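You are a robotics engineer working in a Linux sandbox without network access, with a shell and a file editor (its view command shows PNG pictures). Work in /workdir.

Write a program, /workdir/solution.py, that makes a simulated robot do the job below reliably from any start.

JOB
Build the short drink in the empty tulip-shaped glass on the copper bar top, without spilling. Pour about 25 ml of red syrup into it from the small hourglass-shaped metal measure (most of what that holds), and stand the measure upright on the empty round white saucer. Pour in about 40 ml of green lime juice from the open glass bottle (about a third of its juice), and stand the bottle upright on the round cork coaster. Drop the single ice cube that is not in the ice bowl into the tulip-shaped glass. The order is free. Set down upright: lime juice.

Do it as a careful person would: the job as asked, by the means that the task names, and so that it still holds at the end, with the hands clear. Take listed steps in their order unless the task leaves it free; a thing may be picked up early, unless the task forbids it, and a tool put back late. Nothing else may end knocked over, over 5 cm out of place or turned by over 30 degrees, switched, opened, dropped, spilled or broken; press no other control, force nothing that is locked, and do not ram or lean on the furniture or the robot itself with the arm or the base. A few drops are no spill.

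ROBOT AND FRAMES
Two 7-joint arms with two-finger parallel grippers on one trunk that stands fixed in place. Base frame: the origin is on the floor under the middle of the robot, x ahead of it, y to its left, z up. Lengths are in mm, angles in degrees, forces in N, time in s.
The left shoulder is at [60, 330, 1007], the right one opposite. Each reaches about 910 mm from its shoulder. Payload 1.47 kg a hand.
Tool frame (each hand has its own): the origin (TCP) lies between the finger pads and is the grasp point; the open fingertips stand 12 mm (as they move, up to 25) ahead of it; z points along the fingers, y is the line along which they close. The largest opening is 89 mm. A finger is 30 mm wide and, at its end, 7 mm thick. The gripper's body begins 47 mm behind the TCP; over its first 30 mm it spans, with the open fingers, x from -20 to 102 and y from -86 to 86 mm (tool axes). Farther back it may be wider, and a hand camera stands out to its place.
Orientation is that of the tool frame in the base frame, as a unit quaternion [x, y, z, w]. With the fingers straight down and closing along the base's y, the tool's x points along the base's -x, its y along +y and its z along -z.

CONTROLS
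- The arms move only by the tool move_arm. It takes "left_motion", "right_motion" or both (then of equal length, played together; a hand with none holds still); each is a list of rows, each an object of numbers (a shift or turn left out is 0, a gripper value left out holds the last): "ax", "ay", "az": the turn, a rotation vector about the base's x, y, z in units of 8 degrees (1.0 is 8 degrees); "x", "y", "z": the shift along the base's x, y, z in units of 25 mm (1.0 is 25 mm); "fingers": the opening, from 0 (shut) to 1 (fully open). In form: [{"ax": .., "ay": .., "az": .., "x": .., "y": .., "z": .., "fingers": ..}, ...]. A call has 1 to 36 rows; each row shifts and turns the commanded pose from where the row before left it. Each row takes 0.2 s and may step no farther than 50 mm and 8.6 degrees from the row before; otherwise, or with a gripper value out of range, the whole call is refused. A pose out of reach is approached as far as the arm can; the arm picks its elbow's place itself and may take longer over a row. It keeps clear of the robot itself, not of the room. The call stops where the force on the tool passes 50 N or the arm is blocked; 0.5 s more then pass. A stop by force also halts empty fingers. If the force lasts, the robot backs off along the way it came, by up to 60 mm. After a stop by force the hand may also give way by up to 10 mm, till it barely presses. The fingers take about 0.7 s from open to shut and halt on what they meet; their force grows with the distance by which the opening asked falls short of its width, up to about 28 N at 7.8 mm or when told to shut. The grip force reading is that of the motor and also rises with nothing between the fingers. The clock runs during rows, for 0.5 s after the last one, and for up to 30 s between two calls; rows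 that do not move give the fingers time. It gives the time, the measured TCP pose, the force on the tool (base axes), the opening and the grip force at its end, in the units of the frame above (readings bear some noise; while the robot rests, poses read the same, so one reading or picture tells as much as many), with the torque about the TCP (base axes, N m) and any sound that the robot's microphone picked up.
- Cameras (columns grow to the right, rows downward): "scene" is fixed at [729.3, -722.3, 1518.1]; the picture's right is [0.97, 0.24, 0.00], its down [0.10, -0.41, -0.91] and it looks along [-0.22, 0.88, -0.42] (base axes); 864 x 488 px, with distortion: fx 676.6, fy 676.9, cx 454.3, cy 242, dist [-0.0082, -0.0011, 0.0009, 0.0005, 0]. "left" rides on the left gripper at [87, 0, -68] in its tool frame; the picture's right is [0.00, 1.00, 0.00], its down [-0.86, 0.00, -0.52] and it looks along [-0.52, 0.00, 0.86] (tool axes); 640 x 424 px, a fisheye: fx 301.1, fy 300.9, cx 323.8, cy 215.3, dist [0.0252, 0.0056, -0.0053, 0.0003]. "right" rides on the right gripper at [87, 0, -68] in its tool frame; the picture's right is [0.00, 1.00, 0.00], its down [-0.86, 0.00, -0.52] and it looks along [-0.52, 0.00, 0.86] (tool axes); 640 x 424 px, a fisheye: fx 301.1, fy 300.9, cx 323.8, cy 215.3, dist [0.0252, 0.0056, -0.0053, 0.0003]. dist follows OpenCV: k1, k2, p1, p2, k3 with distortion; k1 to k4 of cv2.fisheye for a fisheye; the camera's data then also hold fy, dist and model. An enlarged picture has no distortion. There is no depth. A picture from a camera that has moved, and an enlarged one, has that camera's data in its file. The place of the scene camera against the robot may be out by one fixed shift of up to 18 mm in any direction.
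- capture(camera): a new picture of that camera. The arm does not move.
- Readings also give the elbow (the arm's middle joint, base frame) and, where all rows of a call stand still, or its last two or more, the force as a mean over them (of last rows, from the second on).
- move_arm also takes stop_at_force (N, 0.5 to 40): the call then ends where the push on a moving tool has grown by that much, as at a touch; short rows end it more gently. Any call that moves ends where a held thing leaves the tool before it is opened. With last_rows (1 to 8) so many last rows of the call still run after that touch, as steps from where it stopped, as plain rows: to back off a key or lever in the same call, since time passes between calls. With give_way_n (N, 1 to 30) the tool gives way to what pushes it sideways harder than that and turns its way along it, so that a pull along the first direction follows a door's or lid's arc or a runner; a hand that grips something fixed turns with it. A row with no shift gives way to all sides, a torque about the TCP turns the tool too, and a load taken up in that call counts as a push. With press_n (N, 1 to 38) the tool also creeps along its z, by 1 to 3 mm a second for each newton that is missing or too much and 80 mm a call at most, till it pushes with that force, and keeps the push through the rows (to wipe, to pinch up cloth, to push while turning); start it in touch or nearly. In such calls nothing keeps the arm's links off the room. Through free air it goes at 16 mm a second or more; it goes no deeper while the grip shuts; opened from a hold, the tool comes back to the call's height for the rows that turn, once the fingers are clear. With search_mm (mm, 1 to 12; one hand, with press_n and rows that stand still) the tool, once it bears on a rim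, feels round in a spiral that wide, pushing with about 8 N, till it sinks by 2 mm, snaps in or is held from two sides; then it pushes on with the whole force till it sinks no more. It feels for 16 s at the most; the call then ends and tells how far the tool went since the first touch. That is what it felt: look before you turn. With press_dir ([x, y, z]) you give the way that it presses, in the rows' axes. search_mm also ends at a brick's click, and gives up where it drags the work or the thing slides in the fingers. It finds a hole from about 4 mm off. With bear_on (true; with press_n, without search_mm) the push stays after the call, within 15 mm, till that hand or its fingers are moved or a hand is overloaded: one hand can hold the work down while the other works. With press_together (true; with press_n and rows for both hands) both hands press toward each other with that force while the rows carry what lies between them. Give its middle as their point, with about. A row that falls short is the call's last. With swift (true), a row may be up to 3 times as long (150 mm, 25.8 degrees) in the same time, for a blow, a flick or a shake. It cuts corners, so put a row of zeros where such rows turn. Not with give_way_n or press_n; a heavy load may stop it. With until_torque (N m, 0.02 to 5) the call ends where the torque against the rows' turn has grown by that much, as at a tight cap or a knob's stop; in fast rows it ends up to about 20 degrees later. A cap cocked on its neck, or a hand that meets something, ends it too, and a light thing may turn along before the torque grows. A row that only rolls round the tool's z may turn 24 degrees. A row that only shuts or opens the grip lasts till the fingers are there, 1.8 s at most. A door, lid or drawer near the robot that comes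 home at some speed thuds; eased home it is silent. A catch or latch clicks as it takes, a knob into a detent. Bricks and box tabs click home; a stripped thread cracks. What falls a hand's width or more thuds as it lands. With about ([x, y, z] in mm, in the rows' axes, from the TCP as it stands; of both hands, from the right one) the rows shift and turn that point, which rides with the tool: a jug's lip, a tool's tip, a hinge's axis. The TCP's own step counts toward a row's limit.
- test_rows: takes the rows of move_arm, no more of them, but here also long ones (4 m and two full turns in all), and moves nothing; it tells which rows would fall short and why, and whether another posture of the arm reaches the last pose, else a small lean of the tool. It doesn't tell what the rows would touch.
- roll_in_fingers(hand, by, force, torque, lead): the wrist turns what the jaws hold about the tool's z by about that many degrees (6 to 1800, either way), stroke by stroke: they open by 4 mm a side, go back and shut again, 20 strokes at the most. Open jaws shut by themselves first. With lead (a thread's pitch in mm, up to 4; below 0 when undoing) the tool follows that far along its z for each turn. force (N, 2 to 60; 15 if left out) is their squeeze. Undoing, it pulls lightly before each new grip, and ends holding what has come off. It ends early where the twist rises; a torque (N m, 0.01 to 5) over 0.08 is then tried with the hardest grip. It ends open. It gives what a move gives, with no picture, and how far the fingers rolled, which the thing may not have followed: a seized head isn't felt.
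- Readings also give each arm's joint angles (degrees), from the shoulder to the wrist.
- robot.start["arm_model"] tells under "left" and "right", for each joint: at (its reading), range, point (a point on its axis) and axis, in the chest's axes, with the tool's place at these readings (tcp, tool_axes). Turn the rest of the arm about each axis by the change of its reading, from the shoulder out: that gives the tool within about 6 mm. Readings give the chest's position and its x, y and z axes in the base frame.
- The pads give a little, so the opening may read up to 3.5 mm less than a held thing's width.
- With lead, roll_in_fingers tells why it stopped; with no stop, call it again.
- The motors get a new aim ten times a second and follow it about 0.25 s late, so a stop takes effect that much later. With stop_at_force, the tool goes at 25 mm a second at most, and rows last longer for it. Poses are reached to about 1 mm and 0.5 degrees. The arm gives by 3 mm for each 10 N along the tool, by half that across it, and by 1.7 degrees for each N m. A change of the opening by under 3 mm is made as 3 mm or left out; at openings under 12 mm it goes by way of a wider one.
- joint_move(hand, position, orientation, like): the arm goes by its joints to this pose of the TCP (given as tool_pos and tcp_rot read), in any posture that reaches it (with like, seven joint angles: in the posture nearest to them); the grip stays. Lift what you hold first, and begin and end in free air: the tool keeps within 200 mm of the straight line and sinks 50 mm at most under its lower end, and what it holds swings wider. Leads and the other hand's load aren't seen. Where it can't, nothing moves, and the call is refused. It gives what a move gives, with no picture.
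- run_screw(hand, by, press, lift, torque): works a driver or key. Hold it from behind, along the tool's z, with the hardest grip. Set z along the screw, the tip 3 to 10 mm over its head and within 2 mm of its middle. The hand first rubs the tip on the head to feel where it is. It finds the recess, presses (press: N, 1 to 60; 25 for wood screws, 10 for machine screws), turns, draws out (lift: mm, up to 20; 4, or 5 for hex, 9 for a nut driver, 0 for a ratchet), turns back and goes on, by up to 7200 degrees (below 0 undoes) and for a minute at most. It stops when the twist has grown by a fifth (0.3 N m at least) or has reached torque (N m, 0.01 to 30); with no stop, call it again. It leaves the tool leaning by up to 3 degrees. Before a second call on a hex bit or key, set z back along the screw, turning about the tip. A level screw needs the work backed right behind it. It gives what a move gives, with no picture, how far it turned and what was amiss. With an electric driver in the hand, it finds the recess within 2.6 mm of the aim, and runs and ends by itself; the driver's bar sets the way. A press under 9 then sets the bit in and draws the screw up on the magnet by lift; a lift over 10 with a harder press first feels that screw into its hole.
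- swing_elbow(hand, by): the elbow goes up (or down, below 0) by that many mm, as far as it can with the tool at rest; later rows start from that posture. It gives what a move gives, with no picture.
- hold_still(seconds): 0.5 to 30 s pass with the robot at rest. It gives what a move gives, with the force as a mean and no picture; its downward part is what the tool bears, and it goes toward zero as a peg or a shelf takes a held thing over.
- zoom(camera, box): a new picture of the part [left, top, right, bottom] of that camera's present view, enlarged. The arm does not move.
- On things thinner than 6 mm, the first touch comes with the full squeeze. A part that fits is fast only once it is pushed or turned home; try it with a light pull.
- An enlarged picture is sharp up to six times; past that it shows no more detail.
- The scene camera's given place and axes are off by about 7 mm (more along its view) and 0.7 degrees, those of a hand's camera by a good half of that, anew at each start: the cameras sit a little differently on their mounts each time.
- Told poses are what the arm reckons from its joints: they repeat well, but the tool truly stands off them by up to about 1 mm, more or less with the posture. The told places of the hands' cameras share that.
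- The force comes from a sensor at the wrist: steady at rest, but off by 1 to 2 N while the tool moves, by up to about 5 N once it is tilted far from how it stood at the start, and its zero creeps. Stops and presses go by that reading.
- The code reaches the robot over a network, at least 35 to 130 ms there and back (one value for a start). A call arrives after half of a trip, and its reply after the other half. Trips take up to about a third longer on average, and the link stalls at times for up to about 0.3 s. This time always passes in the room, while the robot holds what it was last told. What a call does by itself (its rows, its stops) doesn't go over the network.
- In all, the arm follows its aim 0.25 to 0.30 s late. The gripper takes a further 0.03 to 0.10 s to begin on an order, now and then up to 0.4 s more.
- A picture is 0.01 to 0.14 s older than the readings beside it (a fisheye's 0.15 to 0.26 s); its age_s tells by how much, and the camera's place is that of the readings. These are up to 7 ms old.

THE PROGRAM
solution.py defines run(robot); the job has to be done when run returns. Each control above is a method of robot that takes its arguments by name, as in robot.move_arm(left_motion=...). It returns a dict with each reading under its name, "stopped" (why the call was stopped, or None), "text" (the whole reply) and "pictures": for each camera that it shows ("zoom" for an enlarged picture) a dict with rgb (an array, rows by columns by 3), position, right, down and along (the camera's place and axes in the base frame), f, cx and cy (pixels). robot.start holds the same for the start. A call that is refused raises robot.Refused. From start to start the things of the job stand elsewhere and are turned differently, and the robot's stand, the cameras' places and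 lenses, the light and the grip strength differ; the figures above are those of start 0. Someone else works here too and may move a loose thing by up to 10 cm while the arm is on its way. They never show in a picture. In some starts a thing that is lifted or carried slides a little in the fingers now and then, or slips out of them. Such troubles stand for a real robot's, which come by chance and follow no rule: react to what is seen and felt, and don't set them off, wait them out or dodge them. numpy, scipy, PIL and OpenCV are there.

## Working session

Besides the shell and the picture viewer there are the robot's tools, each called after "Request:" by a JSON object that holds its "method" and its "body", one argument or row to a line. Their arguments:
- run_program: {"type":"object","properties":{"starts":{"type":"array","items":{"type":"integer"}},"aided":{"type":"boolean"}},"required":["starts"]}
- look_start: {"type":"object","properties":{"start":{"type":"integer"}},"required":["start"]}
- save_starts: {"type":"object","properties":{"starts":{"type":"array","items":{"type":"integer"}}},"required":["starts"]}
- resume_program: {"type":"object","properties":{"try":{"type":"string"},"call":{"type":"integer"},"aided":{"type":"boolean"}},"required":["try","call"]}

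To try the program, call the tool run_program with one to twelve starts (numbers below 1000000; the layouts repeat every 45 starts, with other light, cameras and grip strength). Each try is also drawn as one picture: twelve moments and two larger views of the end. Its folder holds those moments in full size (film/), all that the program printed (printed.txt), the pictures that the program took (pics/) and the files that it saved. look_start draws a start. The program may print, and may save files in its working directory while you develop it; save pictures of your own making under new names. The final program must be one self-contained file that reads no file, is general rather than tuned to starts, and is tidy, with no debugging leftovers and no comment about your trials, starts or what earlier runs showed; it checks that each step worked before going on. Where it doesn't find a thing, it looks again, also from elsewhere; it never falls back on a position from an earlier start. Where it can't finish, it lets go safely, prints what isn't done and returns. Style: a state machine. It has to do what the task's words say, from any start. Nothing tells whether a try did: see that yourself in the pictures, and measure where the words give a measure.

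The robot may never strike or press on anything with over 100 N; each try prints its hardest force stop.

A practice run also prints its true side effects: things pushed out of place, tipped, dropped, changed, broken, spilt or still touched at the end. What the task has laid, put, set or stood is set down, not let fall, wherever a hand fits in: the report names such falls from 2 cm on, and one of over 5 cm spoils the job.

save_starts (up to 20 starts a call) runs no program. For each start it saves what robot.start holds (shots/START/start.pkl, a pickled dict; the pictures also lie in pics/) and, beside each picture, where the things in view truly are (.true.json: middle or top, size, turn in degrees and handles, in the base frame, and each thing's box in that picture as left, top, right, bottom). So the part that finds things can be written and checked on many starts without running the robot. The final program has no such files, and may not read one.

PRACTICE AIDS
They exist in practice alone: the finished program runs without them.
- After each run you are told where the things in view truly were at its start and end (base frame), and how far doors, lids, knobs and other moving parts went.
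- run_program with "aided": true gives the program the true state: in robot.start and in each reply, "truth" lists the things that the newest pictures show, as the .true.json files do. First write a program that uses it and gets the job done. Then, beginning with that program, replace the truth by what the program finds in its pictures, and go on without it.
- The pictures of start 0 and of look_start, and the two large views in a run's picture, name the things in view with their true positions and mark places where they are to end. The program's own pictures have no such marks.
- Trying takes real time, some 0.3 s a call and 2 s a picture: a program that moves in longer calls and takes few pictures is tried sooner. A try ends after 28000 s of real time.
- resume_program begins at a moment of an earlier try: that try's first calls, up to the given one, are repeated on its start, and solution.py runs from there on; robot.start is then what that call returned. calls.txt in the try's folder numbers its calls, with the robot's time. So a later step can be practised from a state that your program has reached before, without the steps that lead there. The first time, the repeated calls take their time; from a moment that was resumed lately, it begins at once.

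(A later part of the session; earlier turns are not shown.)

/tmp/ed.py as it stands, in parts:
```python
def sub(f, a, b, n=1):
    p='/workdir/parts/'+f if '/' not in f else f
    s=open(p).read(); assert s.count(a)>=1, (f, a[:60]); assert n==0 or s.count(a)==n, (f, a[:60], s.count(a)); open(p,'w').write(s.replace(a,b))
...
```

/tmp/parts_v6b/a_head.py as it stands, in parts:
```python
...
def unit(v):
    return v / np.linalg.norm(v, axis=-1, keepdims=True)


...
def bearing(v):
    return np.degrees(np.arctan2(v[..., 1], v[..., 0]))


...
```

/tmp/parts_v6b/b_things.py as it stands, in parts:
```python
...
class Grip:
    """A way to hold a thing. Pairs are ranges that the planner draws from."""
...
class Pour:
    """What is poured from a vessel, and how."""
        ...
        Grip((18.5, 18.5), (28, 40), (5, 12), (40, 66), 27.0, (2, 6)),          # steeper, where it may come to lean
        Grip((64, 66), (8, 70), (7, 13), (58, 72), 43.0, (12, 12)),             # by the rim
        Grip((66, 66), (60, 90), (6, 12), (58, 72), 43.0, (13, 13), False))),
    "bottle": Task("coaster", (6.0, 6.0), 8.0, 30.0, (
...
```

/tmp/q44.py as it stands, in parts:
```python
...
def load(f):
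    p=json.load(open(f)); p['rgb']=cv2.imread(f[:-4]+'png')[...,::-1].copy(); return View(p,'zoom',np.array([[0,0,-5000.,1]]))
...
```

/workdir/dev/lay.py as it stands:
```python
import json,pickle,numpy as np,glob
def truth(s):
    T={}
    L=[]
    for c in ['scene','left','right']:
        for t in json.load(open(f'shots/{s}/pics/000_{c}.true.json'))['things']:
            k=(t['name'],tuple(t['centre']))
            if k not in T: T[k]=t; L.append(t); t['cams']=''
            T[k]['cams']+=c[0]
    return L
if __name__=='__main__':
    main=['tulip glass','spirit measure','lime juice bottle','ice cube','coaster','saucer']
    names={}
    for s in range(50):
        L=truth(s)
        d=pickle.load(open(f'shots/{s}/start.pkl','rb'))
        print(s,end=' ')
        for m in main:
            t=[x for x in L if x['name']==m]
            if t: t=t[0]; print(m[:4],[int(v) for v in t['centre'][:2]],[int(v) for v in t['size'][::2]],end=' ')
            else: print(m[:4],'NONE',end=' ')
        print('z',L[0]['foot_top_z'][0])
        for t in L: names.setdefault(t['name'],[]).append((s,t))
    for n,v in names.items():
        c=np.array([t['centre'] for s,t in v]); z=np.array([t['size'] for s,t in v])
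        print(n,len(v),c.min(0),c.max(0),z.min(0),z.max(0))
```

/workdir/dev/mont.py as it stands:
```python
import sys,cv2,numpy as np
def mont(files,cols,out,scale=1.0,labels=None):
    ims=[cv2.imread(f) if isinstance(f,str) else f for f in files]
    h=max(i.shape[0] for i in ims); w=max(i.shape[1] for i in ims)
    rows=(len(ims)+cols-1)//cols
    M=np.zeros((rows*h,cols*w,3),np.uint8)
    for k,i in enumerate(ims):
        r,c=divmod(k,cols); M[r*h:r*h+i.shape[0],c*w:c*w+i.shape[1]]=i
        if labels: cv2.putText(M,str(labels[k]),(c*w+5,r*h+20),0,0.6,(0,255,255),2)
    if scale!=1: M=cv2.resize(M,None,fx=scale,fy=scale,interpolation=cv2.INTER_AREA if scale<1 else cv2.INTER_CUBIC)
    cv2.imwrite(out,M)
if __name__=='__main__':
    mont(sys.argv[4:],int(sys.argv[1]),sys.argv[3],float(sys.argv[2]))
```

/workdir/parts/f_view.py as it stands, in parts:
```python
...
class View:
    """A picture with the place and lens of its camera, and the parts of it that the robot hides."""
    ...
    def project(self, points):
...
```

View /workdir/view/b.png

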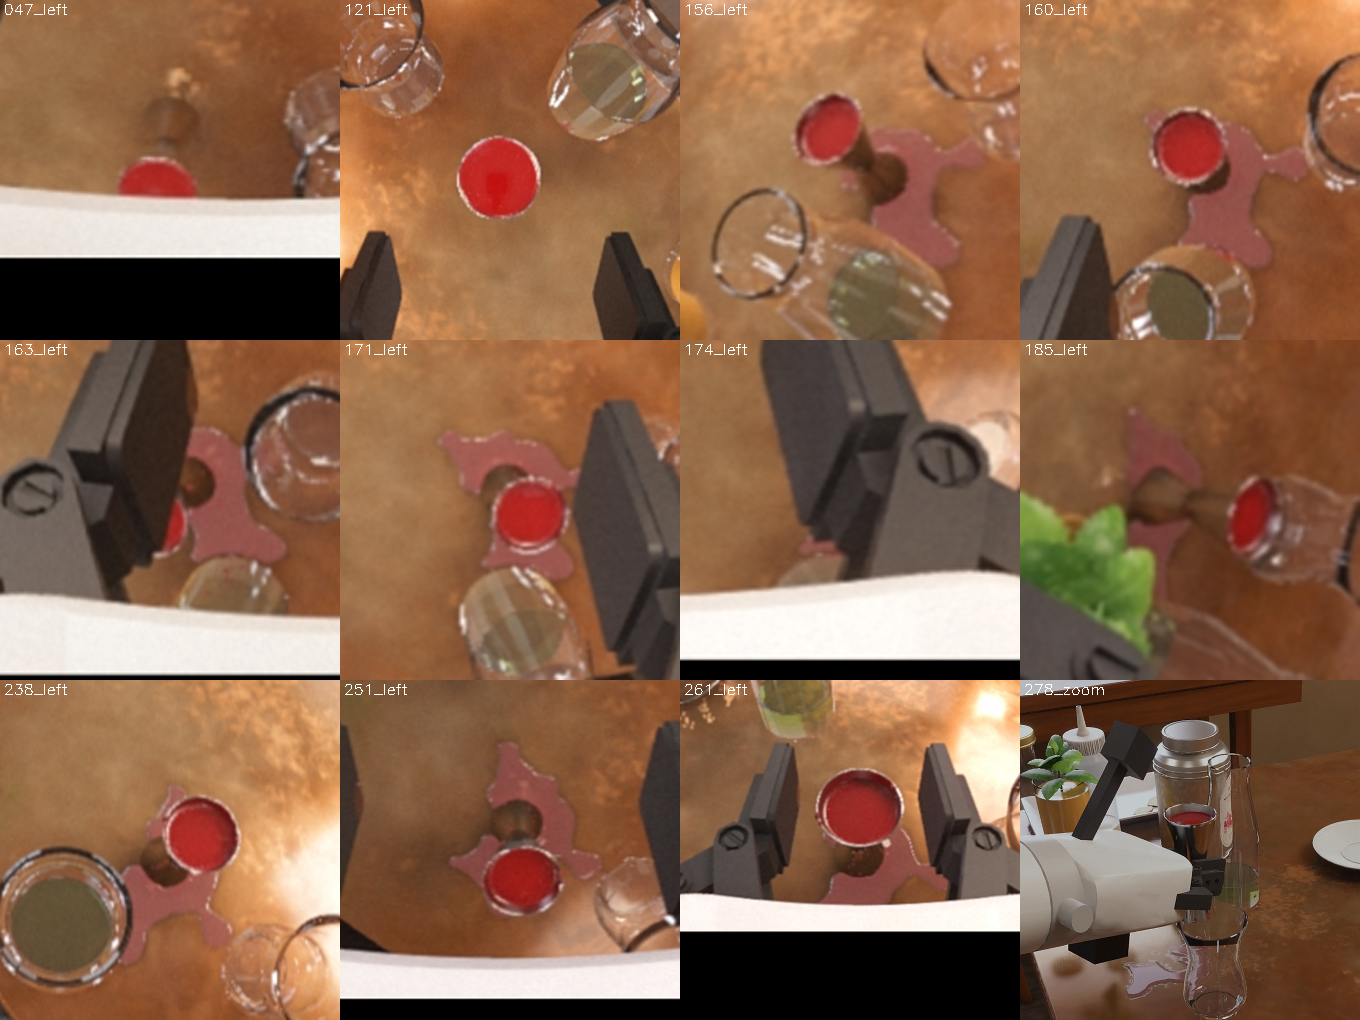

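```bash
cd /workdir; grep -h " plan " runs/0[6-9]*/log.txt | grep -c "w27\|w43"; grep " plan " runs/0[5-9]*/log.txt | grep "w43" | cut -c1-200; cat dev/offreal.py; ls runs/*/heights*.npy | wc -l; ls runs/*/survey.pkl | wc -l; ls /tmp/*.pkl
```

```text
52
args=[int(a) for a in __import__('sys').argv[1:]]
exec(open('/workdir/dev/env.py').read())
from lay import truth
arms=arms_of(pickle.load(open(f'/workdir/shots/0/start.pkl','rb')))
def mint(s): return np.array([t for t in truth(s%45) if t['name']=='mint sprig'][0]['centre'][:2])
MAPS=[f for f in sorted(glob.glob('/workdir/runs/044*/heights9*.npy'))]
def show(mv): return ' | '.join(f"{m.name[0]}{m.hand[0].upper()}{'P' if m.pours else ''}>{'S' if m.spot is None else m.spot[:2].astype(int)} w{m.plan['width'][0]:.0f} p{m.plan['pitch'][0]:.0f} c{m.plan['cost'][0]:.1f}" for m in mv or [])
def real_room(s,k=0):
    f=MAPS[(s+k)%len(MAPS)]; src=int(f.split('start')[1].split('/')[0]); off=(mint(s)-mint(src))/4
    H=np.load(f).astype(np.float32); H=cv2.warpAffine(H,np.array([[1,0,off[1]],[0,1,off[0]]]),H.shape[::-1],flags=cv2.INTER_NEAREST)
    L=truth(s%45); at={k:on_table([t for t in L if t['name']==v][0]['centre'][:2]) for k,v in NAMES.items()}
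    parked=pickle.load(open(f.replace('heights','plan').replace('npy','pkl'),'rb'))[2][0]
    return Room(Room.field_of(H),at,[t for t in L if t['name']=='ice cube'][0]['yaw']),parked
for s in args:
    room,parked=real_room(s); t0=time.time()
    for tier,effort in enumerate((1.,2.,2.5)):
        mv=plan_moves(arms,room,parked,{'measure':25,'bottle':40},set(TASKS),effort)
        if mv: break
        room=room.eased(4.)
    print(f'{s:2d} tier {tier}',show(mv),'%.0fs'%(time.time()-t0),'%d MB'%(__import__('resource').getrusage(0).ru_maxrss/1024),flush=True)
120
19
/tmp/R.pkl
/tmp/bmv0.pkl
/tmp/bmv1.pkl
/tmp/cand_029_start6.pkl
/tmp/cand_031_start12.pkl
/tmp/cmp.pkl
/tmp/comp.pkl
/tmp/gauge.pkl
/tmp/map_212a.pkl
/tmp/map_212b.pkl
/tmp/mv0.pkl
/tmp/mv1.pkl
/tmp/peeks.pkl
/tmp/rings.pkl
/tmp/rows.pkl
/tmp/sag.pkl
/tmp/sets.pkl
/tmp/sets2.pkl
/tmp/sing.pkl
/tmp/walls.pkl
```

```bash
cd /workdir; export OMP_NUM_THREADS=1 OPENBLAS_NUM_THREADS=1; grep -h " plan " runs/0[6-9]*/log.txt | grep -o "w27 p[0-9]*" | awk '{print substr($2,2)}' | sort -n | tr '\n' ' '; echo; cat > /tmp/q45.py <<'EOF'
import sys,json
exec(open('/workdir/dev/env.py').read())
from lay import truth
# pitch of the grasp of the measure in unaided tries: the last near picture before the first zoom
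for d in sorted(glob.glob('/workdir/runs/09[123]_*')+glob.glob('/workdir/runs/086_*')+glob.glob('/workdir/runs/07[34]_*')):
    fs=sorted(glob.glob(d+'/pics/*.json')); z=[i for i,f in enumerate(fs) if 'zoom' in f]
    if not z: continue
    p=json.load(open(fs[z[0]-1])); print(d[-12:],'%.0f'%(np.degrees(-np.arcsin(p['along'][2]))-31),end=' | ')
EOF
python3 /tmp/q45.py; echo; cp -r parts /tmp/parts_v6; (timeout 100 python3 dev/offreal.py 44 89 134 > /tmp/o1.txt &  timeout 100 python3 dev/offreal.py 15 60 5 > /tmp/o2.txt; wait); cat /tmp/o1.txt /tmp/o2.txt
```

```text
17 17 17 17 18 18 18 18 18 19 19 19 19 19 19 20 20 20 20 20 20 21 21 21 22 22 22 22 23 23 24 25 26 26 26 27 27 28 28 28 28 28 28 29 29 29 31 31 31 32 32 32 32 34 
073_start182 18 | 073_start183 23 | 073_start184 29 | 073_start185 22 | 073_start186 32 | 073_start187 18 | 073_start188 18 | 073_start189 25 | 073_start190 24 | 073_start191 29 | 074_start192 22 | 074_start193 22 | 074_start194 29 | 074_start195 28 | 074_start196 17 | 074_start197 21 | 074_start198 21 | 074_start199 19 | 074_start200 25 | 074_start201 31 | 086_start202 30 | 086_start203 25 | 086_start204 27 | 086_start205 25 | 086_start206 20 | 086_start207 20 | 086_start208 23 | 086_start209 18 | 086_start211 19 | 091_start213 24 | 091_start214 18 | 091_start215 20 | 091_start216 18 | 091_start217 36 | 091_start257 18 | 092_start218 21 | 092_start219 32 | 092_start220 26 | 092_start221 19 | 092_start222 23 | 092_start223 18 | 093_start224 17 | 093_start225 23 | 093_start226 19 | 093_start240 25 | 093_start253 17 | 093_start256 18 | 
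44 tier 0 mLP>S w43 p48 c19.1 | bLP>S w71 p17 c6.3 | cL>S w26 p63 c4.3 27s 214 MB
89 tier 0 mLP>S w43 p46 c19.3 | bRP>S w71 p16 c6.3 | cL>S w26 p47 c4.2 25s 253 MB
134 tier 0 mLP>S w43 p61 c19.5 | bLP>S w71 p17 c6.1 | cL>S w26 p65 c4.3 26s 253 MB
15 tier 0 mLP>S w27 p18 c7.5 | bRP>S w71 p18 c6.3 | cR>S w26 p48 c3.9 27s 214 MB
60 tier 0 mLP>S w27 p19 c10.4 | bRP>S w71 p13 c6.6 | cL>S w26 p53 c3.8 24s 253 MB
 5 tier 0 mRP>S w27 p18 c6.0 | bRP>S w71 p20 c6.2 | cR>S w26 p46 c3.9 20s 253 MB
```

```bash
cd /workdir; export OMP_NUM_THREADS=1 OPENBLAS_NUM_THREADS=1; python3 - <<'EOF'
exec(open('/tmp/ed.py').read())
sub('b_things.py','''        Grip((64, 66), (8, 70), (7, 13), (58, 72), 43.0, (12, 12)),             # by the rim
        Grip((66, 66), (60, 90), (6, 12), (58, 72), 43.0, (13, 13), False))),''','''        Grip((64, 66), (8, 70), (7, 13), (58, 72), 43.0, (28, 28)),             # by the rim, where a slip drops it
        Grip((66, 66), (60, 90), (6, 12), (58, 72), 43.0, (29, 29), False))),''')
EOF
(timeout 280 python3 dev/offreal.py 44 89 32 > /tmp/o1.txt &  timeout 280 python3 dev/offreal.py 134 179 28 > /tmp/o2.txt; wait); cat /tmp/o1.txt /tmp/o2.txt
```

```text
44 tier 0 bL>[627  31] w50 p52 c2.6 | mLP>S w27 p24 c11.0 | bLP>S w71 p21 c7.5 | cL>S w26 p58 c4.4 82s 214 MB
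89 tier 0 bL>[617 321] w50 p36 c2.3 | mLP>S w27 p20 c9.1 | bRP>S w71 p22 c6.4 | cL>S w26 p59 c4.0 62s 254 MB
32 tier 1 bR>[556 -92] w71 p18 c1.3 | mLP>S w27 p18 c18.1 | bLP>S w71 p16 c5.3 | cR>S w26 p46 c3.8 127s 276 MB
134 tier 0 bL>[627  31] w50 p52 c2.6 | mLP>S w27 p24 c11.0 | bLP>S w71 p21 c7.5 | cL>S w26 p58 c4.4 84s 214 MB
179 tier 0 bL>[617 321] w50 p36 c2.3 | mLP>S w27 p20 c9.1 | bRP>S w71 p22 c6.4 | cL>S w26 p59 c4.0 63s 266 MB
28 tier 0 mLP>S w27 p22 c8.0 | bLP>S w71 p14 c7.0 | cL>S w26 p83 c10.1 22s 266 MB
```

```bash
cd /workdir; export OMP_NUM_THREADS=1 OPENBLAS_NUM_THREADS=1; cat > /tmp/q46.py <<'EOF'
import sys,json
exec(open('/workdir/dev/env.py').read())
ims=[]
for d,idx in (('093_start240',(0,1,2,3,4)),('093_start256',(5,6,7,8,9,10))):
    fs=sorted(glob.glob(f'/workdir/runs/{d}/pics/*zoom.png'))
    for i in idx[:5]:
        im=cv2.resize(cv2.imread(fs[i]),(300,300),interpolation=cv2.INTER_AREA); cv2.putText(im,d[-3:]+' '+fs[i].split('/')[-1][:3],(3,14),0,0.5,(255,255,255),1); ims.append(im)
cv2.imwrite('/workdir/view/b.png',np.vstack([np.hstack(ims[i:i+5]) for i in range(0,10,5)]))
EOF
python3 /tmp/q46.py
```

```text
(no output)
```

View /workdir/view/b.png

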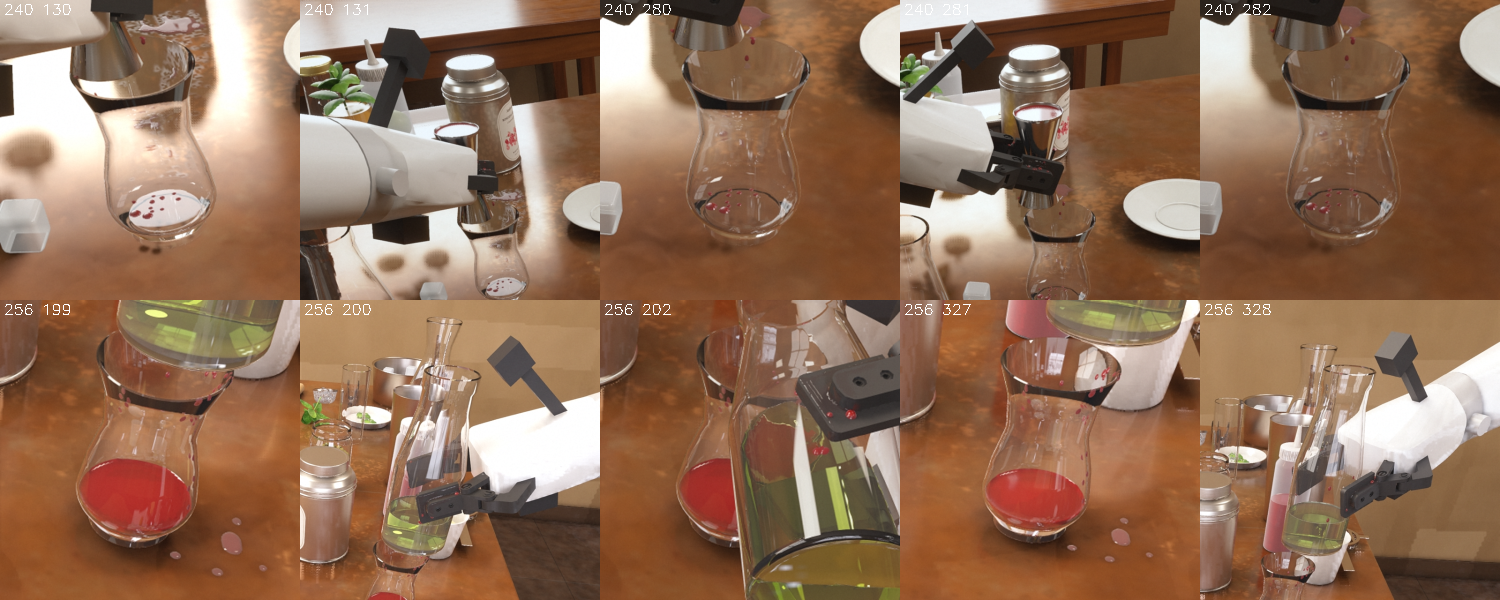

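```bash
cd /workdir; grep -n '"bottle": Pour' /tmp/parts_v4/b_things.py parts/b_things.py; export OMP_NUM_THREADS=1 OPENBLAS_NUM_THREADS=1; for d in runs/0[789]*/log.txt; do grep "level .* -> " $d | grep -v "level 0.0" | awk '{printf "%s ", $(NF-1)}'; echo; done | grep -v "^$" | tail -42 | paste - - -
```

```text
/tmp/parts_v4/b_things.py:151:    "bottle": Pour(40.0, 3.5, 94.0, 79.0, {-90.0: 0.0, 90.0: 0.0}, ((0, 10), (90, 10))),
parts/b_things.py:152:    "bottle": Pour(40.0, 4.5, 94.0, 79.0, 0.0, {-90.0: 0.0, 90.0: 0.0}, ((0, 10), (90, 10))),
due due due due due 	due due due due due due due due due due due 	due due due due due 
due due due due due 	due due due due due 	due due due due due 
due due due due due 	due due due due due 	due due due due due 
0.0 8.1 20.7 35.0 42.0 	0.0 0.0 24.4 38.2 	0.0 8.4 24.5 34.6 38.5 
0.0 8.2 25.3 35.8 	0.0 1.5 19.1 34.4 40.0 	0.0 4.7 18.9 32.8 42.3 
0.0 4.7 21.7 32.0 43.4 	0.0 7.7 18.2 35.9 	0.0 0.0 0.0 0.0 0.0 0.0 0.0 0.0 
0.0 6.0 22.3 31.7 39.0 	0.0 3.4 19.2 34.6 39.3 	0.0 0.0 24.1 32.1 42.0 
0.0 5.1 19.4 32.5 41.2 	0.0 4.9 22.3 32.9 42.0 	
```

```bash
cd /workdir; python3 - <<'EOF'
exec(open('/tmp/ed.py').read())
sub('b_things.py','Pour(40.0, 4.5,','Pour(40.0, 3.0,')
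EOF
awk 'length>120' parts/*.py; python3 dev/build.py; cp solution.py dev/solution_clean_v7.py; diff dev/solution_clean_v6.py solution.py; grep -n -i -E "start [0-9]|trial|earlier run|debug|open\(|pickle|truth|print\(" solution.py
```

```text
1985 lines
242c242
<     "bottle": Pour(40.0, 4.5, 94.0, 79.0, 0.0, {-90.0: 0.0, 90.0: 0.0}, ((0, 10), (90, 10))),
---
>     "bottle": Pour(40.0, 3.0, 94.0, 79.0, 0.0, {-90.0: 0.0, 90.0: 0.0}, ((0, 10), (90, 10))),
250,251c250,251
<         Grip((64, 66), (8, 70), (7, 13), (58, 72), 43.0, (12, 12)),             # by the rim
<         Grip((66, 66), (60, 90), (6, 12), (58, 72), 43.0, (13, 13), False))),
---
>         Grip((64, 66), (8, 70), (7, 13), (58, 72), 43.0, (28, 28)),             # by the rim, where a slip drops it
>         Grip((66, 66), (60, 90), (6, 12), (58, 72), 43.0, (29, 29), False))),
1789:                print(f"Setback in state {state.name}: {trouble}.")
1854:            print(f"Not done: tipped to its limit, the {hold.name} gave about {short:.0f} ml too little.")
1979:        print("Not done: " + (", ".join(left) or "checking the result") + ".")
```

Request:
{"method": "run_program", "body": {
  "starts": [269,227,228,229,230,231]
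}}

```text
start 269: the program ran to its end; ended at 613 s after 360 calls; force stops 0; side effects: none; picture: runs/094_start269/film.png
truly, at the start (base frame, mm): spirit measure middle [516.0, 224.0, 984.0], turned -25.0 degrees; tulip glass middle [520.0, 117.0, 995.0], turned 106.0 degrees; saucer middle [834.0, 357.0, 950.0], turned 29.0 degrees; lime juice bottle middle [417.0, 221.0, 1025.0], turned 73.0 degrees; coaster middle [841.0, 50.0, 943.0], turned -100.0 degrees; ice cube middle [515.0, -89.0, 952.0], turned -175.0 degrees; mint sprig middle [438.0, 390.0, 1106.0], turned 64.0 degrees; juice cup middle [472.0, -182.0, 975.0], turned 90.0 degrees; nozzle cap middle [525.0, -288.0, 1113.0], turned 90.0 degrees; bottle cap middle [406.0, 516.0, 1106.0], turned 100.0 degrees; tin lid middle [666.0, -156.0, 1085.0], turned 118.0 degrees; long mocktail middle [438.0, 390.0, 1018.0], turned 90.0 degrees; hibiscus syrup bottle middle [525.0, -288.0, 1021.0], turned 90.0 degrees; cocktail strainer middle [418.0, -271.0, 947.0], turned 90.0 degrees; nozzle cap middle [489.0, 486.0, 1113.0], turned 90.0 degrees
truly, at the end (base frame, mm): spirit measure middle [835.0, 359.0, 990.0], turned 36.0 degrees; tulip glass middle [520.0, 117.0, 995.0], turned 106.0 degrees; saucer middle [834.0, 357.0, 950.0], turned 29.0 degrees; lime juice bottle middle [840.0, 51.0, 1030.0], turned -12.0 degrees; coaster middle [841.0, 51.0, 943.0], turned -100.0 degrees; ice cube middle [520.0, 111.0, 972.0], turned -145.0 degrees; bottle cap middle [406.0, 516.0, 1106.0], turned 100.0 degrees; nozzle cap middle [489.0, 486.0, 1113.0], turned 90.0 degrees; tea carafe middle [460.0, -660.0, 1065.0], turned 90.0 degrees; steel straw middle [435.0, -780.0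, 1043.0], turned 108.0 degrees; steel straw middle [440.0, -788.0, 1043.0], turned -38.0 degrees; tin lid middle [627.0, 485.0, 1085.0], turned 59.0 degrees; shaker top middle [450.0, -535.0, 1004.0], turned 90.0 degrees; mint sprig middle [438.0, 390.0, 1106.0], turned 64.0 degrees; highball glass middle [630.0, -635.0, 1018.0], turned 90.0 degrees; tea syrup bottle middle [489.0, 486.0, 1021.0], turned 90.0 degrees
Setback in state BRING: the left arm did not get through: stopped in row 12 (left hand): the held thing left the tool; the commanded pose is now the measured one.

start 227: the program ran to its end; ended at 423 s after 244 calls; force stops 0; side effects: none; picture: runs/094_start227/film.png
truly, at the start (base frame, mm): spirit measure middle [569.0, 267.0, 984.0], turned 53.0 degrees; tulip glass middle [529.0, 145.0, 995.0], turned 66.0 degrees; saucer middle [885.0, 213.0, 950.0], turned 43.0 degrees; lime juice bottle middle [439.0, -7.0, 1025.0], turned 179.0 degrees; coaster middle [689.0, 171.0, 943.0], turned 77.0 degrees; ice cube middle [430.0, 207.0, 952.0], turned -46.0 degrees; mint sprig middle [438.0, 390.0, 1106.0], turned 64.0 degrees; long mocktail middle [438.0, 390.0, 1018.0], turned 90.0 degrees; bottle cap middle [406.0, 516.0, 1106.0], turned 100.0 degrees; nozzle cap middle [489.0, 486.0, 1113.0], turned 90.0 degrees; nozzle cap middle [525.0, -288.0, 1113.0], turned 90.0 degrees; juice cup middle [472.0, -182.0, 975.0], turned 90.0 degrees; glass bottle middle [406.0, 516.0, 1025.0], turned 100.0 degrees; tea syrup bottle middle [489.0, 486.0, 1021.0], turned 90.0 degrees; hibiscus syrup bottle middle [525.0, -288.0, 1021.0], turned 90.0 degrees; tin lid middle [666.0, -156.0, 1085.0], turned 118.0 degrees
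truly, at the end (base frame, mm): spirit measure middle [886.0, 214.0, 990.0], turned 76.0 degrees; tulip glass middle [529.0, 145.0, 995.0], turned 65.0 degrees; saucer middle [885.0, 213.0, 950.0], turned 43.0 degrees; lime juice bottle middle [689.0, 174.0, 1030.0], turned -110.0 degrees; coaster middle [689.0, 171.0, 943.0], turned 77.0 degrees; ice cube middle [527.0, 150.0, 972.0], turned 116.0 degrees; bottle cap middle [406.0, 516.0, 1106.0], turned 100.0 degrees; nozzle cap middle [489.0, 486.0, 1113.0], turned 90.0 degrees; tea carafe middle [460.0, -660.0, 1065.0], turned 90.0 degrees; tin lid middle [627.0, 485.0, 1085.0], turned 59.0 degrees; steel straw middle [435.0, -780.0, 1043.0], turned 108.0 degrees; steel straw middle [440.0, -788.0, 1043.0], turned -38.0 degrees; steel straw middle [414.0, -810.0, 1044.0], turned -144.0 degrees; mint sprig middle [438.0, 390.0, 1106.0], turned 64.0 degrees; shaker top middle [450.0, -535.0, 1004.0], turned 90.0 degrees; highball glass middle [630.0, -635.0, 1018.0], turned 90.0 degrees

start 228: the program ran to its end; ended at 516 s after 280 calls; force stops 0; side effects: none; picture: runs/094_start228/film.png
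truly, at the start (base frame, mm): spirit measure middle [659.0, 311.0, 984.0], turned -21.0 degrees; tulip glass middle [485.0, -100.0, 995.0], turned 145.0 degrees; saucer middle [894.0, 10.0, 950.0], turned 170.0 degrees; lime juice bottle middle [540.0, 119.0, 1025.0], turned 155.0 degrees; coaster middle [673.0, 89.0, 943.0], turned -97.0 degrees; ice cube middle [383.0, 162.0, 952.0], turned 114.0 degrees; mint sprig middle [438.0, 340.0, 1106.0], turned 64.0 degrees; juice cup middle [472.0, -232.0, 975.0], turned 90.0 degrees; bottle cap middle [406.0, 466.0, 1106.0], turned 100.0 degrees; long mocktail middle [438.0, 340.0, 1018.0], turned 90.0 degrees; nozzle cap middle [525.0, -338.0, 1113.0], turned 90.0 degrees; nozzle cap middle [489.0, 436.0, 1113.0], turned 90.0 degrees; tin lid middle [666.0, -206.0, 1085.0], turned 118.0 degrees; hibiscus syrup bottle middle [525.0, -338.0, 1021.0], turned 90.0 degrees; glass bottle middle [406.0, 466.0, 1025.0], turned 100.0 degrees; cocktail strainer middle [418.0, -321.0, 947.0], turned 90.0 degrees
truly, at the end (base frame, mm): spirit measure middle [891.0, 10.0, 990.0], turned -74.0 degrees; tulip glass middle [485.0, -100.0, 995.0], turned 145.0 degrees; saucer middle [894.0, 10.0, 950.0], turned 170.0 degrees; lime juice bottle middle [675.0, 89.0, 1030.0], turned 142.0 degrees; coaster middle [672.0, 89.0, 943.0], turned -97.0 degrees; ice cube middle [486.0, -107.0, 973.0], turned 136.0 degrees; bottle cap middle [406.0, 466.0, 1106.0], turned 100.0 degrees; tea carafe middle [460.0, -710.0, 1065.0], turned 90.0 degrees; nozzle cap middle [489.0, 436.0, 1113.0], turned 90.0 degrees; shaker top middle [450.0, -585.0, 1004.0], turned 90.0 degrees; tin lid middle [627.0, 435.0, 1085.0], turned 59.0 degrees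; steel straw middle [415.0, -860.0, 1044.0], turned -144.0 degrees; highball glass middle [630.0, -685.0, 1018.0], turned 90.0 degrees; shaker tin middle [515.0, -470.0, 1027.0], turned 90.0 degrees; lime middle [495.0, 591.0, 968.0], turned 93.0 degrees; nozzle cap middle [525.0, -338.0, 1113.0], turned 90.0 degrees

start 229: the program ran to its end; ended at 633 s after 383 calls; force stops 0; side effects: none; picture: runs/094_start229/film.png
truly, at the start (base frame, mm): spirit measure middle [535.0, -32.0, 984.0], turned 73.0 degrees; tulip glass middle [428.0, -81.0, 995.0], turned 111.0 degrees; saucer middle [774.0, 237.0, 950.0], turned -13.0 degrees; lime juice bottle middle [410.0, 155.0, 1025.0], turned -137.0 degrees; coaster middle [771.0, 3.0, 943.0], turned -80.0 degrees; ice cube middle [510.0, 246.0, 952.0], turned -166.0 degrees; mint sprig middle [438.0, 390.0, 1106.0], turned 64.0 degrees; long mocktail middle [438.0, 390.0, 1018.0], turned 90.0 degrees; nozzle cap middle [525.0, -288.0, 1113.0], turned 90.0 degrees; bottle cap middle [406.0, 516.0, 1106.0], turned 100.0 degrees; juice cup middle [472.0, -182.0, 975.0], turned 90.0 degrees; nozzle cap middle [489.0, 486.0, 1113.0], turned 90.0 degrees; hibiscus syrup bottle middle [525.0, -288.0, 1021.0], turned 90.0 degrees; cocktail strainer middle [418.0, -271.0, 947.0], turned 90.0 degrees; tin lid middle [666.0, -156.0, 1085.0], turned 118.0 degrees; tea syrup bottle middle [489.0, 486.0, 1021.0], turned 90.0 degrees
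truly, at the end (base frame, mm): spirit measure middle [772.0, 237.0, 990.0], turned 165.0 degrees; tulip glass middle [428.0, -81.0, 995.0], turned 111.0 degrees; saucer middle [774.0, 237.0, 950.0], turned -13.0 degrees; lime juice bottle middle [772.0, 2.0, 1030.0], turned 172.0 degrees; coaster middle [771.0, 3.0, 943.0], turned -80.0 degrees; bottle cap middle [406.0, 516.0, 1106.0], turned 100.0 degrees; nozzle cap middle [489.0, 486.0, 1113.0], turned 90.0 degrees; tea carafe middle [460.0, -660.0, 1065.0], turned 90.0 degrees; tin lid middle [627.0, 485.0, 1085.0], turned 59.0 degrees; steel straw middle [435.0, -780.0, 1043.0], turned 108.0 degrees; mint sprig middle [438.0, 390.0, 1106.0], turned 64.0 degrees; shaker top middle [450.0, -535.0, 1004.0], turned 90.0 degrees; highball glass middle [630.0, -635.0, 1018.0], turned 90.0 degrees; tea syrup bottle middle [489.0, 486.0, 1021.0], turned 90.0 degrees; glass bottle middle [406.0, 516.0, 1025.0], turned 100.0 degrees; lime middle [495.0, 641.0, 968.0], turned 93.0 degrees
Setback in state STAND: the coaster is not seen where it was.

start 230: the program ran to its end; ended at 449 s after 237 calls; force stops 0; side effects: none; picture: runs/094_start230/film.png
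truly, at the start (base frame, mm): spirit measure middle [620.0, -82.0, 984.0], turned -73.0 degrees; tulip glass middle [391.0, -484.0, 995.0], turned 21.0 degrees; saucer middle [874.0, -120.0, 950.0], turned -37.0 degrees; lime juice bottle middle [455.0, -184.0, 1025.0], turned 141.0 degrees; coaster middle [679.0, -237.0, 943.0], turned 176.0 degrees; ice cube middle [527.0, -478.0, 952.0], turned -72.0 degrees; bottle cap middle [406.0, 116.0, 1106.0], turned 100.0 degrees; lime middle [495.0, 241.0, 968.0], turned 93.0 degrees; nozzle cap middle [489.0, 86.0, 1113.0], turned 90.0 degrees; glass bottle middle [406.0, 116.0, 1025.0], turned 100.0 degrees; mint sprig middle [438.0, -10.0, 1106.0], turned 64.0 degrees; garnish plate middle [531.0, 243.0, 951.0], turned 92.0 degrees; tea syrup bottle middle [489.0, 86.0, 1021.0], turned 90.0 degrees; ginger slice middle [583.0, 215.0, 947.0], turned 33.0 degrees; ginger slice middle [612.0, 241.0, 947.0], turned 66.0 degrees
truly, at the end (base frame, mm): spirit measure middle [870.0, -123.0, 990.0], turned -113.0 degrees; tulip glass middle [391.0, -484.0, 995.0], turned 21.0 degrees; saucer middle [874.0, -120.0, 950.0], turned -37.0 degrees; lime juice bottle middle [680.0, -237.0, 1030.0], turned 60.0 degrees; coaster middle [679.0, -237.0, 943.0], turned 176.0 degrees; nozzle cap middle [525.0, -688.0, 1113.0], turned 90.0 degrees; tin lid middle [666.0, -556.0, 1085.0], turned 118.0 degrees; hibiscus syrup bottle middle [525.0, -688.0, 1021.0], turned 90.0 degrees; shaker tin middle [515.0, -820.0, 1027.0], turned 90.0 degrees; juice cup middle [472.0, -582.0, 975.0], turned 90.0 degrees; tea tin middle [666.0, -556.0, 1015.0], turned 118.0 degrees; cardamom jar middle [665.0, -775.0, 1000.0], turned 90.0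 degrees; cocktail strainer middle [418.0, -671.0, 947.0], turned 90.0 degrees

start 231: the program ran to its end; ended at 434 s after 243 calls; force stops 0; side effects: none; picture: runs/094_start231/film.png
truly, at the start (base frame, mm): spirit measure middle [630.0, 132.0, 984.0], turned 146.0 degrees; tulip glass middle [472.0, -58.0, 995.0], turned -50.0 degrees; saucer middle [796.0, 379.0, 950.0], turned 101.0 degrees; lime juice bottle middle [502.0, 159.0, 1025.0], turned -31.0 degrees; coaster middle [809.0, 39.0, 943.0], turned 91.0 degrees; ice cube middle [391.0, 105.0, 952.0], turned 90.0 degrees; mint sprig middle [438.0, 390.0, 1106.0], turned 64.0 degrees; nozzle cap middle [525.0, -288.0, 1113.0], turned 90.0 degrees; long mocktail middle [438.0, 390.0, 1018.0], turned 90.0 degrees; bottle cap middle [406.0, 516.0, 1106.0], turned 100.0 degrees; juice cup middle [472.0, -182.0, 975.0], turned 90.0 degrees; nozzle cap middle [489.0, 486.0, 1113.0], turned 90.0 degrees; hibiscus syrup bottle middle [525.0, -288.0, 1021.0], turned 90.0 degrees; cocktail strainer middle [418.0, -271.0, 947.0], turned 90.0 degrees; glass bottle middle [406.0, 516.0, 1025.0], turned 100.0 degrees; tea syrup bottle middle [489.0, 486.0, 1021.0], turned 90.0 degrees
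truly, at the end (base frame, mm): spirit measure middle [795.0, 379.0, 990.0], turned 120.0 degrees; tulip glass middle [472.0, -58.0, 995.0], turned -50.0 degrees; saucer middle [796.0, 379.0, 950.0], turned 101.0 degrees; lime juice bottle middle [809.0, 40.0, 1030.0], turned -67.0 degrees; coaster middle [809.0, 39.0, 943.0], turned 91.0 degrees; bottle cap middle [406.0, 516.0, 1106.0], turned 100.0 degrees; nozzle cap middle [489.0, 486.0, 1113.0], turned 90.0 degrees; tea carafe middle [460.0, -660.0, 1065.0], turned 90.0 degrees; tin lid middle [627.0, 485.0, 1085.0], turned 59.0 degrees; steel straw middle [435.0, -780.0, 1043.0], turned 108.0 degrees; steel straw middle [440.0, -788.0, 1043.0], turned -38.0 degrees; steel straw middle [415.0, -810.0, 1044.0], turned -144.0 degrees; mint sprig middle [438.0, 390.0, 1106.0], turned 64.0 degrees; shaker top middle [450.0, -535.0, 1004.0], turned 90.0 degrees; highball glass middle [630.0, -635.0, 1018.0], turned 90.0 degrees; tea syrup bottle middle [489.0, 486.0, 1021.0], turned 90.0 degrees
```

```bash
cd /workdir; export OMP_NUM_THREADS=1 OPENBLAS_NUM_THREADS=1; python3 dev/verify.py 094; cat > /tmp/q44.py <<'EOF'
import sys,json
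exec(open('/workdir/dev/env.py').read())
def load(f):
    p=json.load(open(f)); p['rgb']=cv2.imread(f[:-4]+'png')[...,::-1].copy(); return View(p,'zoom',np.array([[0,0,-5000.,1]]))
ims=[]
for f in sorted(glob.glob('/workdir/runs/094_start269/pics/*.json')):
    n=f.split('/')[-1][:-5]
    if int(n[:3])<105 or 'scene' in n: continue
    v=load(f); p=np.array([490,224,975.]); c=v.project(p); dist=np.linalg.norm(p-v.position); h=v.focal[0]*130/dist
    near=v.position[2]<1320
    if 'zoom' in n or (not near and (dist>450 or unit(p-v.position)@v.axes[2]<0.85)): continue
    im=cv2.warpAffine(v.rgb[...,::-1].copy(),np.array([[1,0,h-c[0]],[0,1,h-c[1]]]),(int(2*h),int(2*h))) if not near else v.rgb[:,108:532,::-1].copy()
    im=cv2.resize(im,(300,300),interpolation=cv2.INTER_CUBIC); cv2.putText(im,n,(3,14),0,0.5,(255,255,255),1); ims.append(im)
    if near: print(n,v.position,'pitch %.0f'%(np.degrees(-np.arcsin(v.axes[2][2]))-31),'yaw %.0f'%bearing(v.axes[2]))
ims=(ims+[np.zeros((300,300,3),np.uint8)]*12)[:12]
cv2.imwrite('/workdir/view/b.png',np.vstack([np.hstack(ims[i:i+4]) for i in range(0,12,4)]))
EOF
python3 /tmp/q44.py; awk '{printf "%s:%s:%s ", $1,$2,$4}' runs/094_start269/calls.txt | grep -o -E "[0-9]+:[0-9.]+:(move_arm|zoom)" | tr '\n' ' ' | cut -c1-1500
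```

```text
227 syrup 0.0->20.7 mm: 27 | juice 19.8->34.1 mm: 0 8 19 30 44 | before cube 34.0 mm = 67 ml | total 68
228 syrup 0.0->18.3 mm: 20 | juice 19.6->34.5 mm: 0 0 16 33 46 | before cube 33.5 mm = 66 ml | total 69
229 syrup 0.0->20.4 mm: 26 | juice 21.3->34.5 mm: 0 7 21 29 40 | before cube 32.6 mm = 63 ml | total 69
230 syrup 0.0->21.1 mm: 28 | juice 21.4->35.2 mm: 0 7 20 33 42 | before cube 33.3 mm = 65 ml | total 71
231 syrup 0.0->19.6 mm: 23 | juice 19.9->33.1 mm: 0 7 24 34 41 | before cube 32.8 mm = 64 ml | total 65
269 syrup 0.0->21.2 mm: 28 | juice 20.0->33.8 mm: 0 6 18 34 42 | before cube 32.1 mm = 62 ml | total 67
118_left [ 389.1  188.  1279.3] pitch 41 yaw 51
134_left [ 605.8   28.7 1298.9] pitch 40 yaw 12
142_left [ 483.1  234.1 1179.9] pitch 24 yaw -15
188_left [ 763.2  287.3 1129.7] pitch 24 yaw 46
196_left [ 542.9  -34.5 1148.3] pitch 22 yaw 38
305_left [ 510.3  -28.4 1153.3] pitch 21 yaw 44
366_left [ 784.2   29.6 1208.7] pitch 21 yaw 21
377_left [ 515.4  -73.7 1155. ] pitch 57 yaw -97
96:130.9:move_arm 101:138.6:move_arm 102:141.4:move_arm 103:143.2:move_arm 104:147.5:move_arm 105:152.1:move_arm 106:155.3:move_arm 107:160.8:move_arm 108:161.9:move_arm 109:163.6:move_arm 110:166.2:move_arm 114:172.8:move_arm 120:182.9:move_arm 121:185.3:move_arm 122:189.5:move_arm 123:199.2:move_arm 124:206.4:move_arm 125:213.6:move_arm 126:215.4:move_arm 131:222.5:zoom 132:222.6:zoom 133:222.8:zoom 134:226.2:move_arm 135:227.6:move_arm 137:232.7:move_arm 139:234.3:zoom 143:241.7:move_arm 144:247.7:move_arm 145:250.3:move_arm 150:257.3:zoom 154:268.5:move_arm 155:270.7:move_arm 156:273.1:move_arm 161:280.3:move_arm 166:287.8:move_arm 167:290.2:move_arm 168:292.0:move_arm 169:296.7:move_arm 171:300.2:move_arm 172:302.7:move_arm 262:429.2:move_arm 268:439.9:move_arm 269:442.5:move_arm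 270:444.1:move_arm 271:449.0:move_arm 272:452.0:move_arm 273:453.0:move_arm 279:461.7:zoom 280:461.9:zoom 281:467.7:move_arm 282:467.8:zoom 283:470.4:move_arm 285:474.8:move_arm 286:474.9:zoom 287:477.8:move_arm 289:482.5:move_arm 290:482.5:zoom 291:485.5:move_arm 293:490.1:move_arm 294:490.2:zoom 295:493.6:move_arm 297:498.2:move_arm 298:498.3:zoom 299:501.6:move_arm 301:506.3:move_arm 302:506.4:zoom 303:510.9:move_arm 308:519.4:move_arm 309:524.6:move_arm 310:527.4:move_arm 315:534.6:zoom 319:545.0:move_arm 320:546.3:move_arm 321:547.9:move_arm 322:550.7:move_arm 327:558.7:move_arm 335:570.0:move_arm 336:572.6:move_arm 337:575.5:move_arm 338:577.1:move_arm 339:580.5:move_arm 340:584.5:move_arm
```

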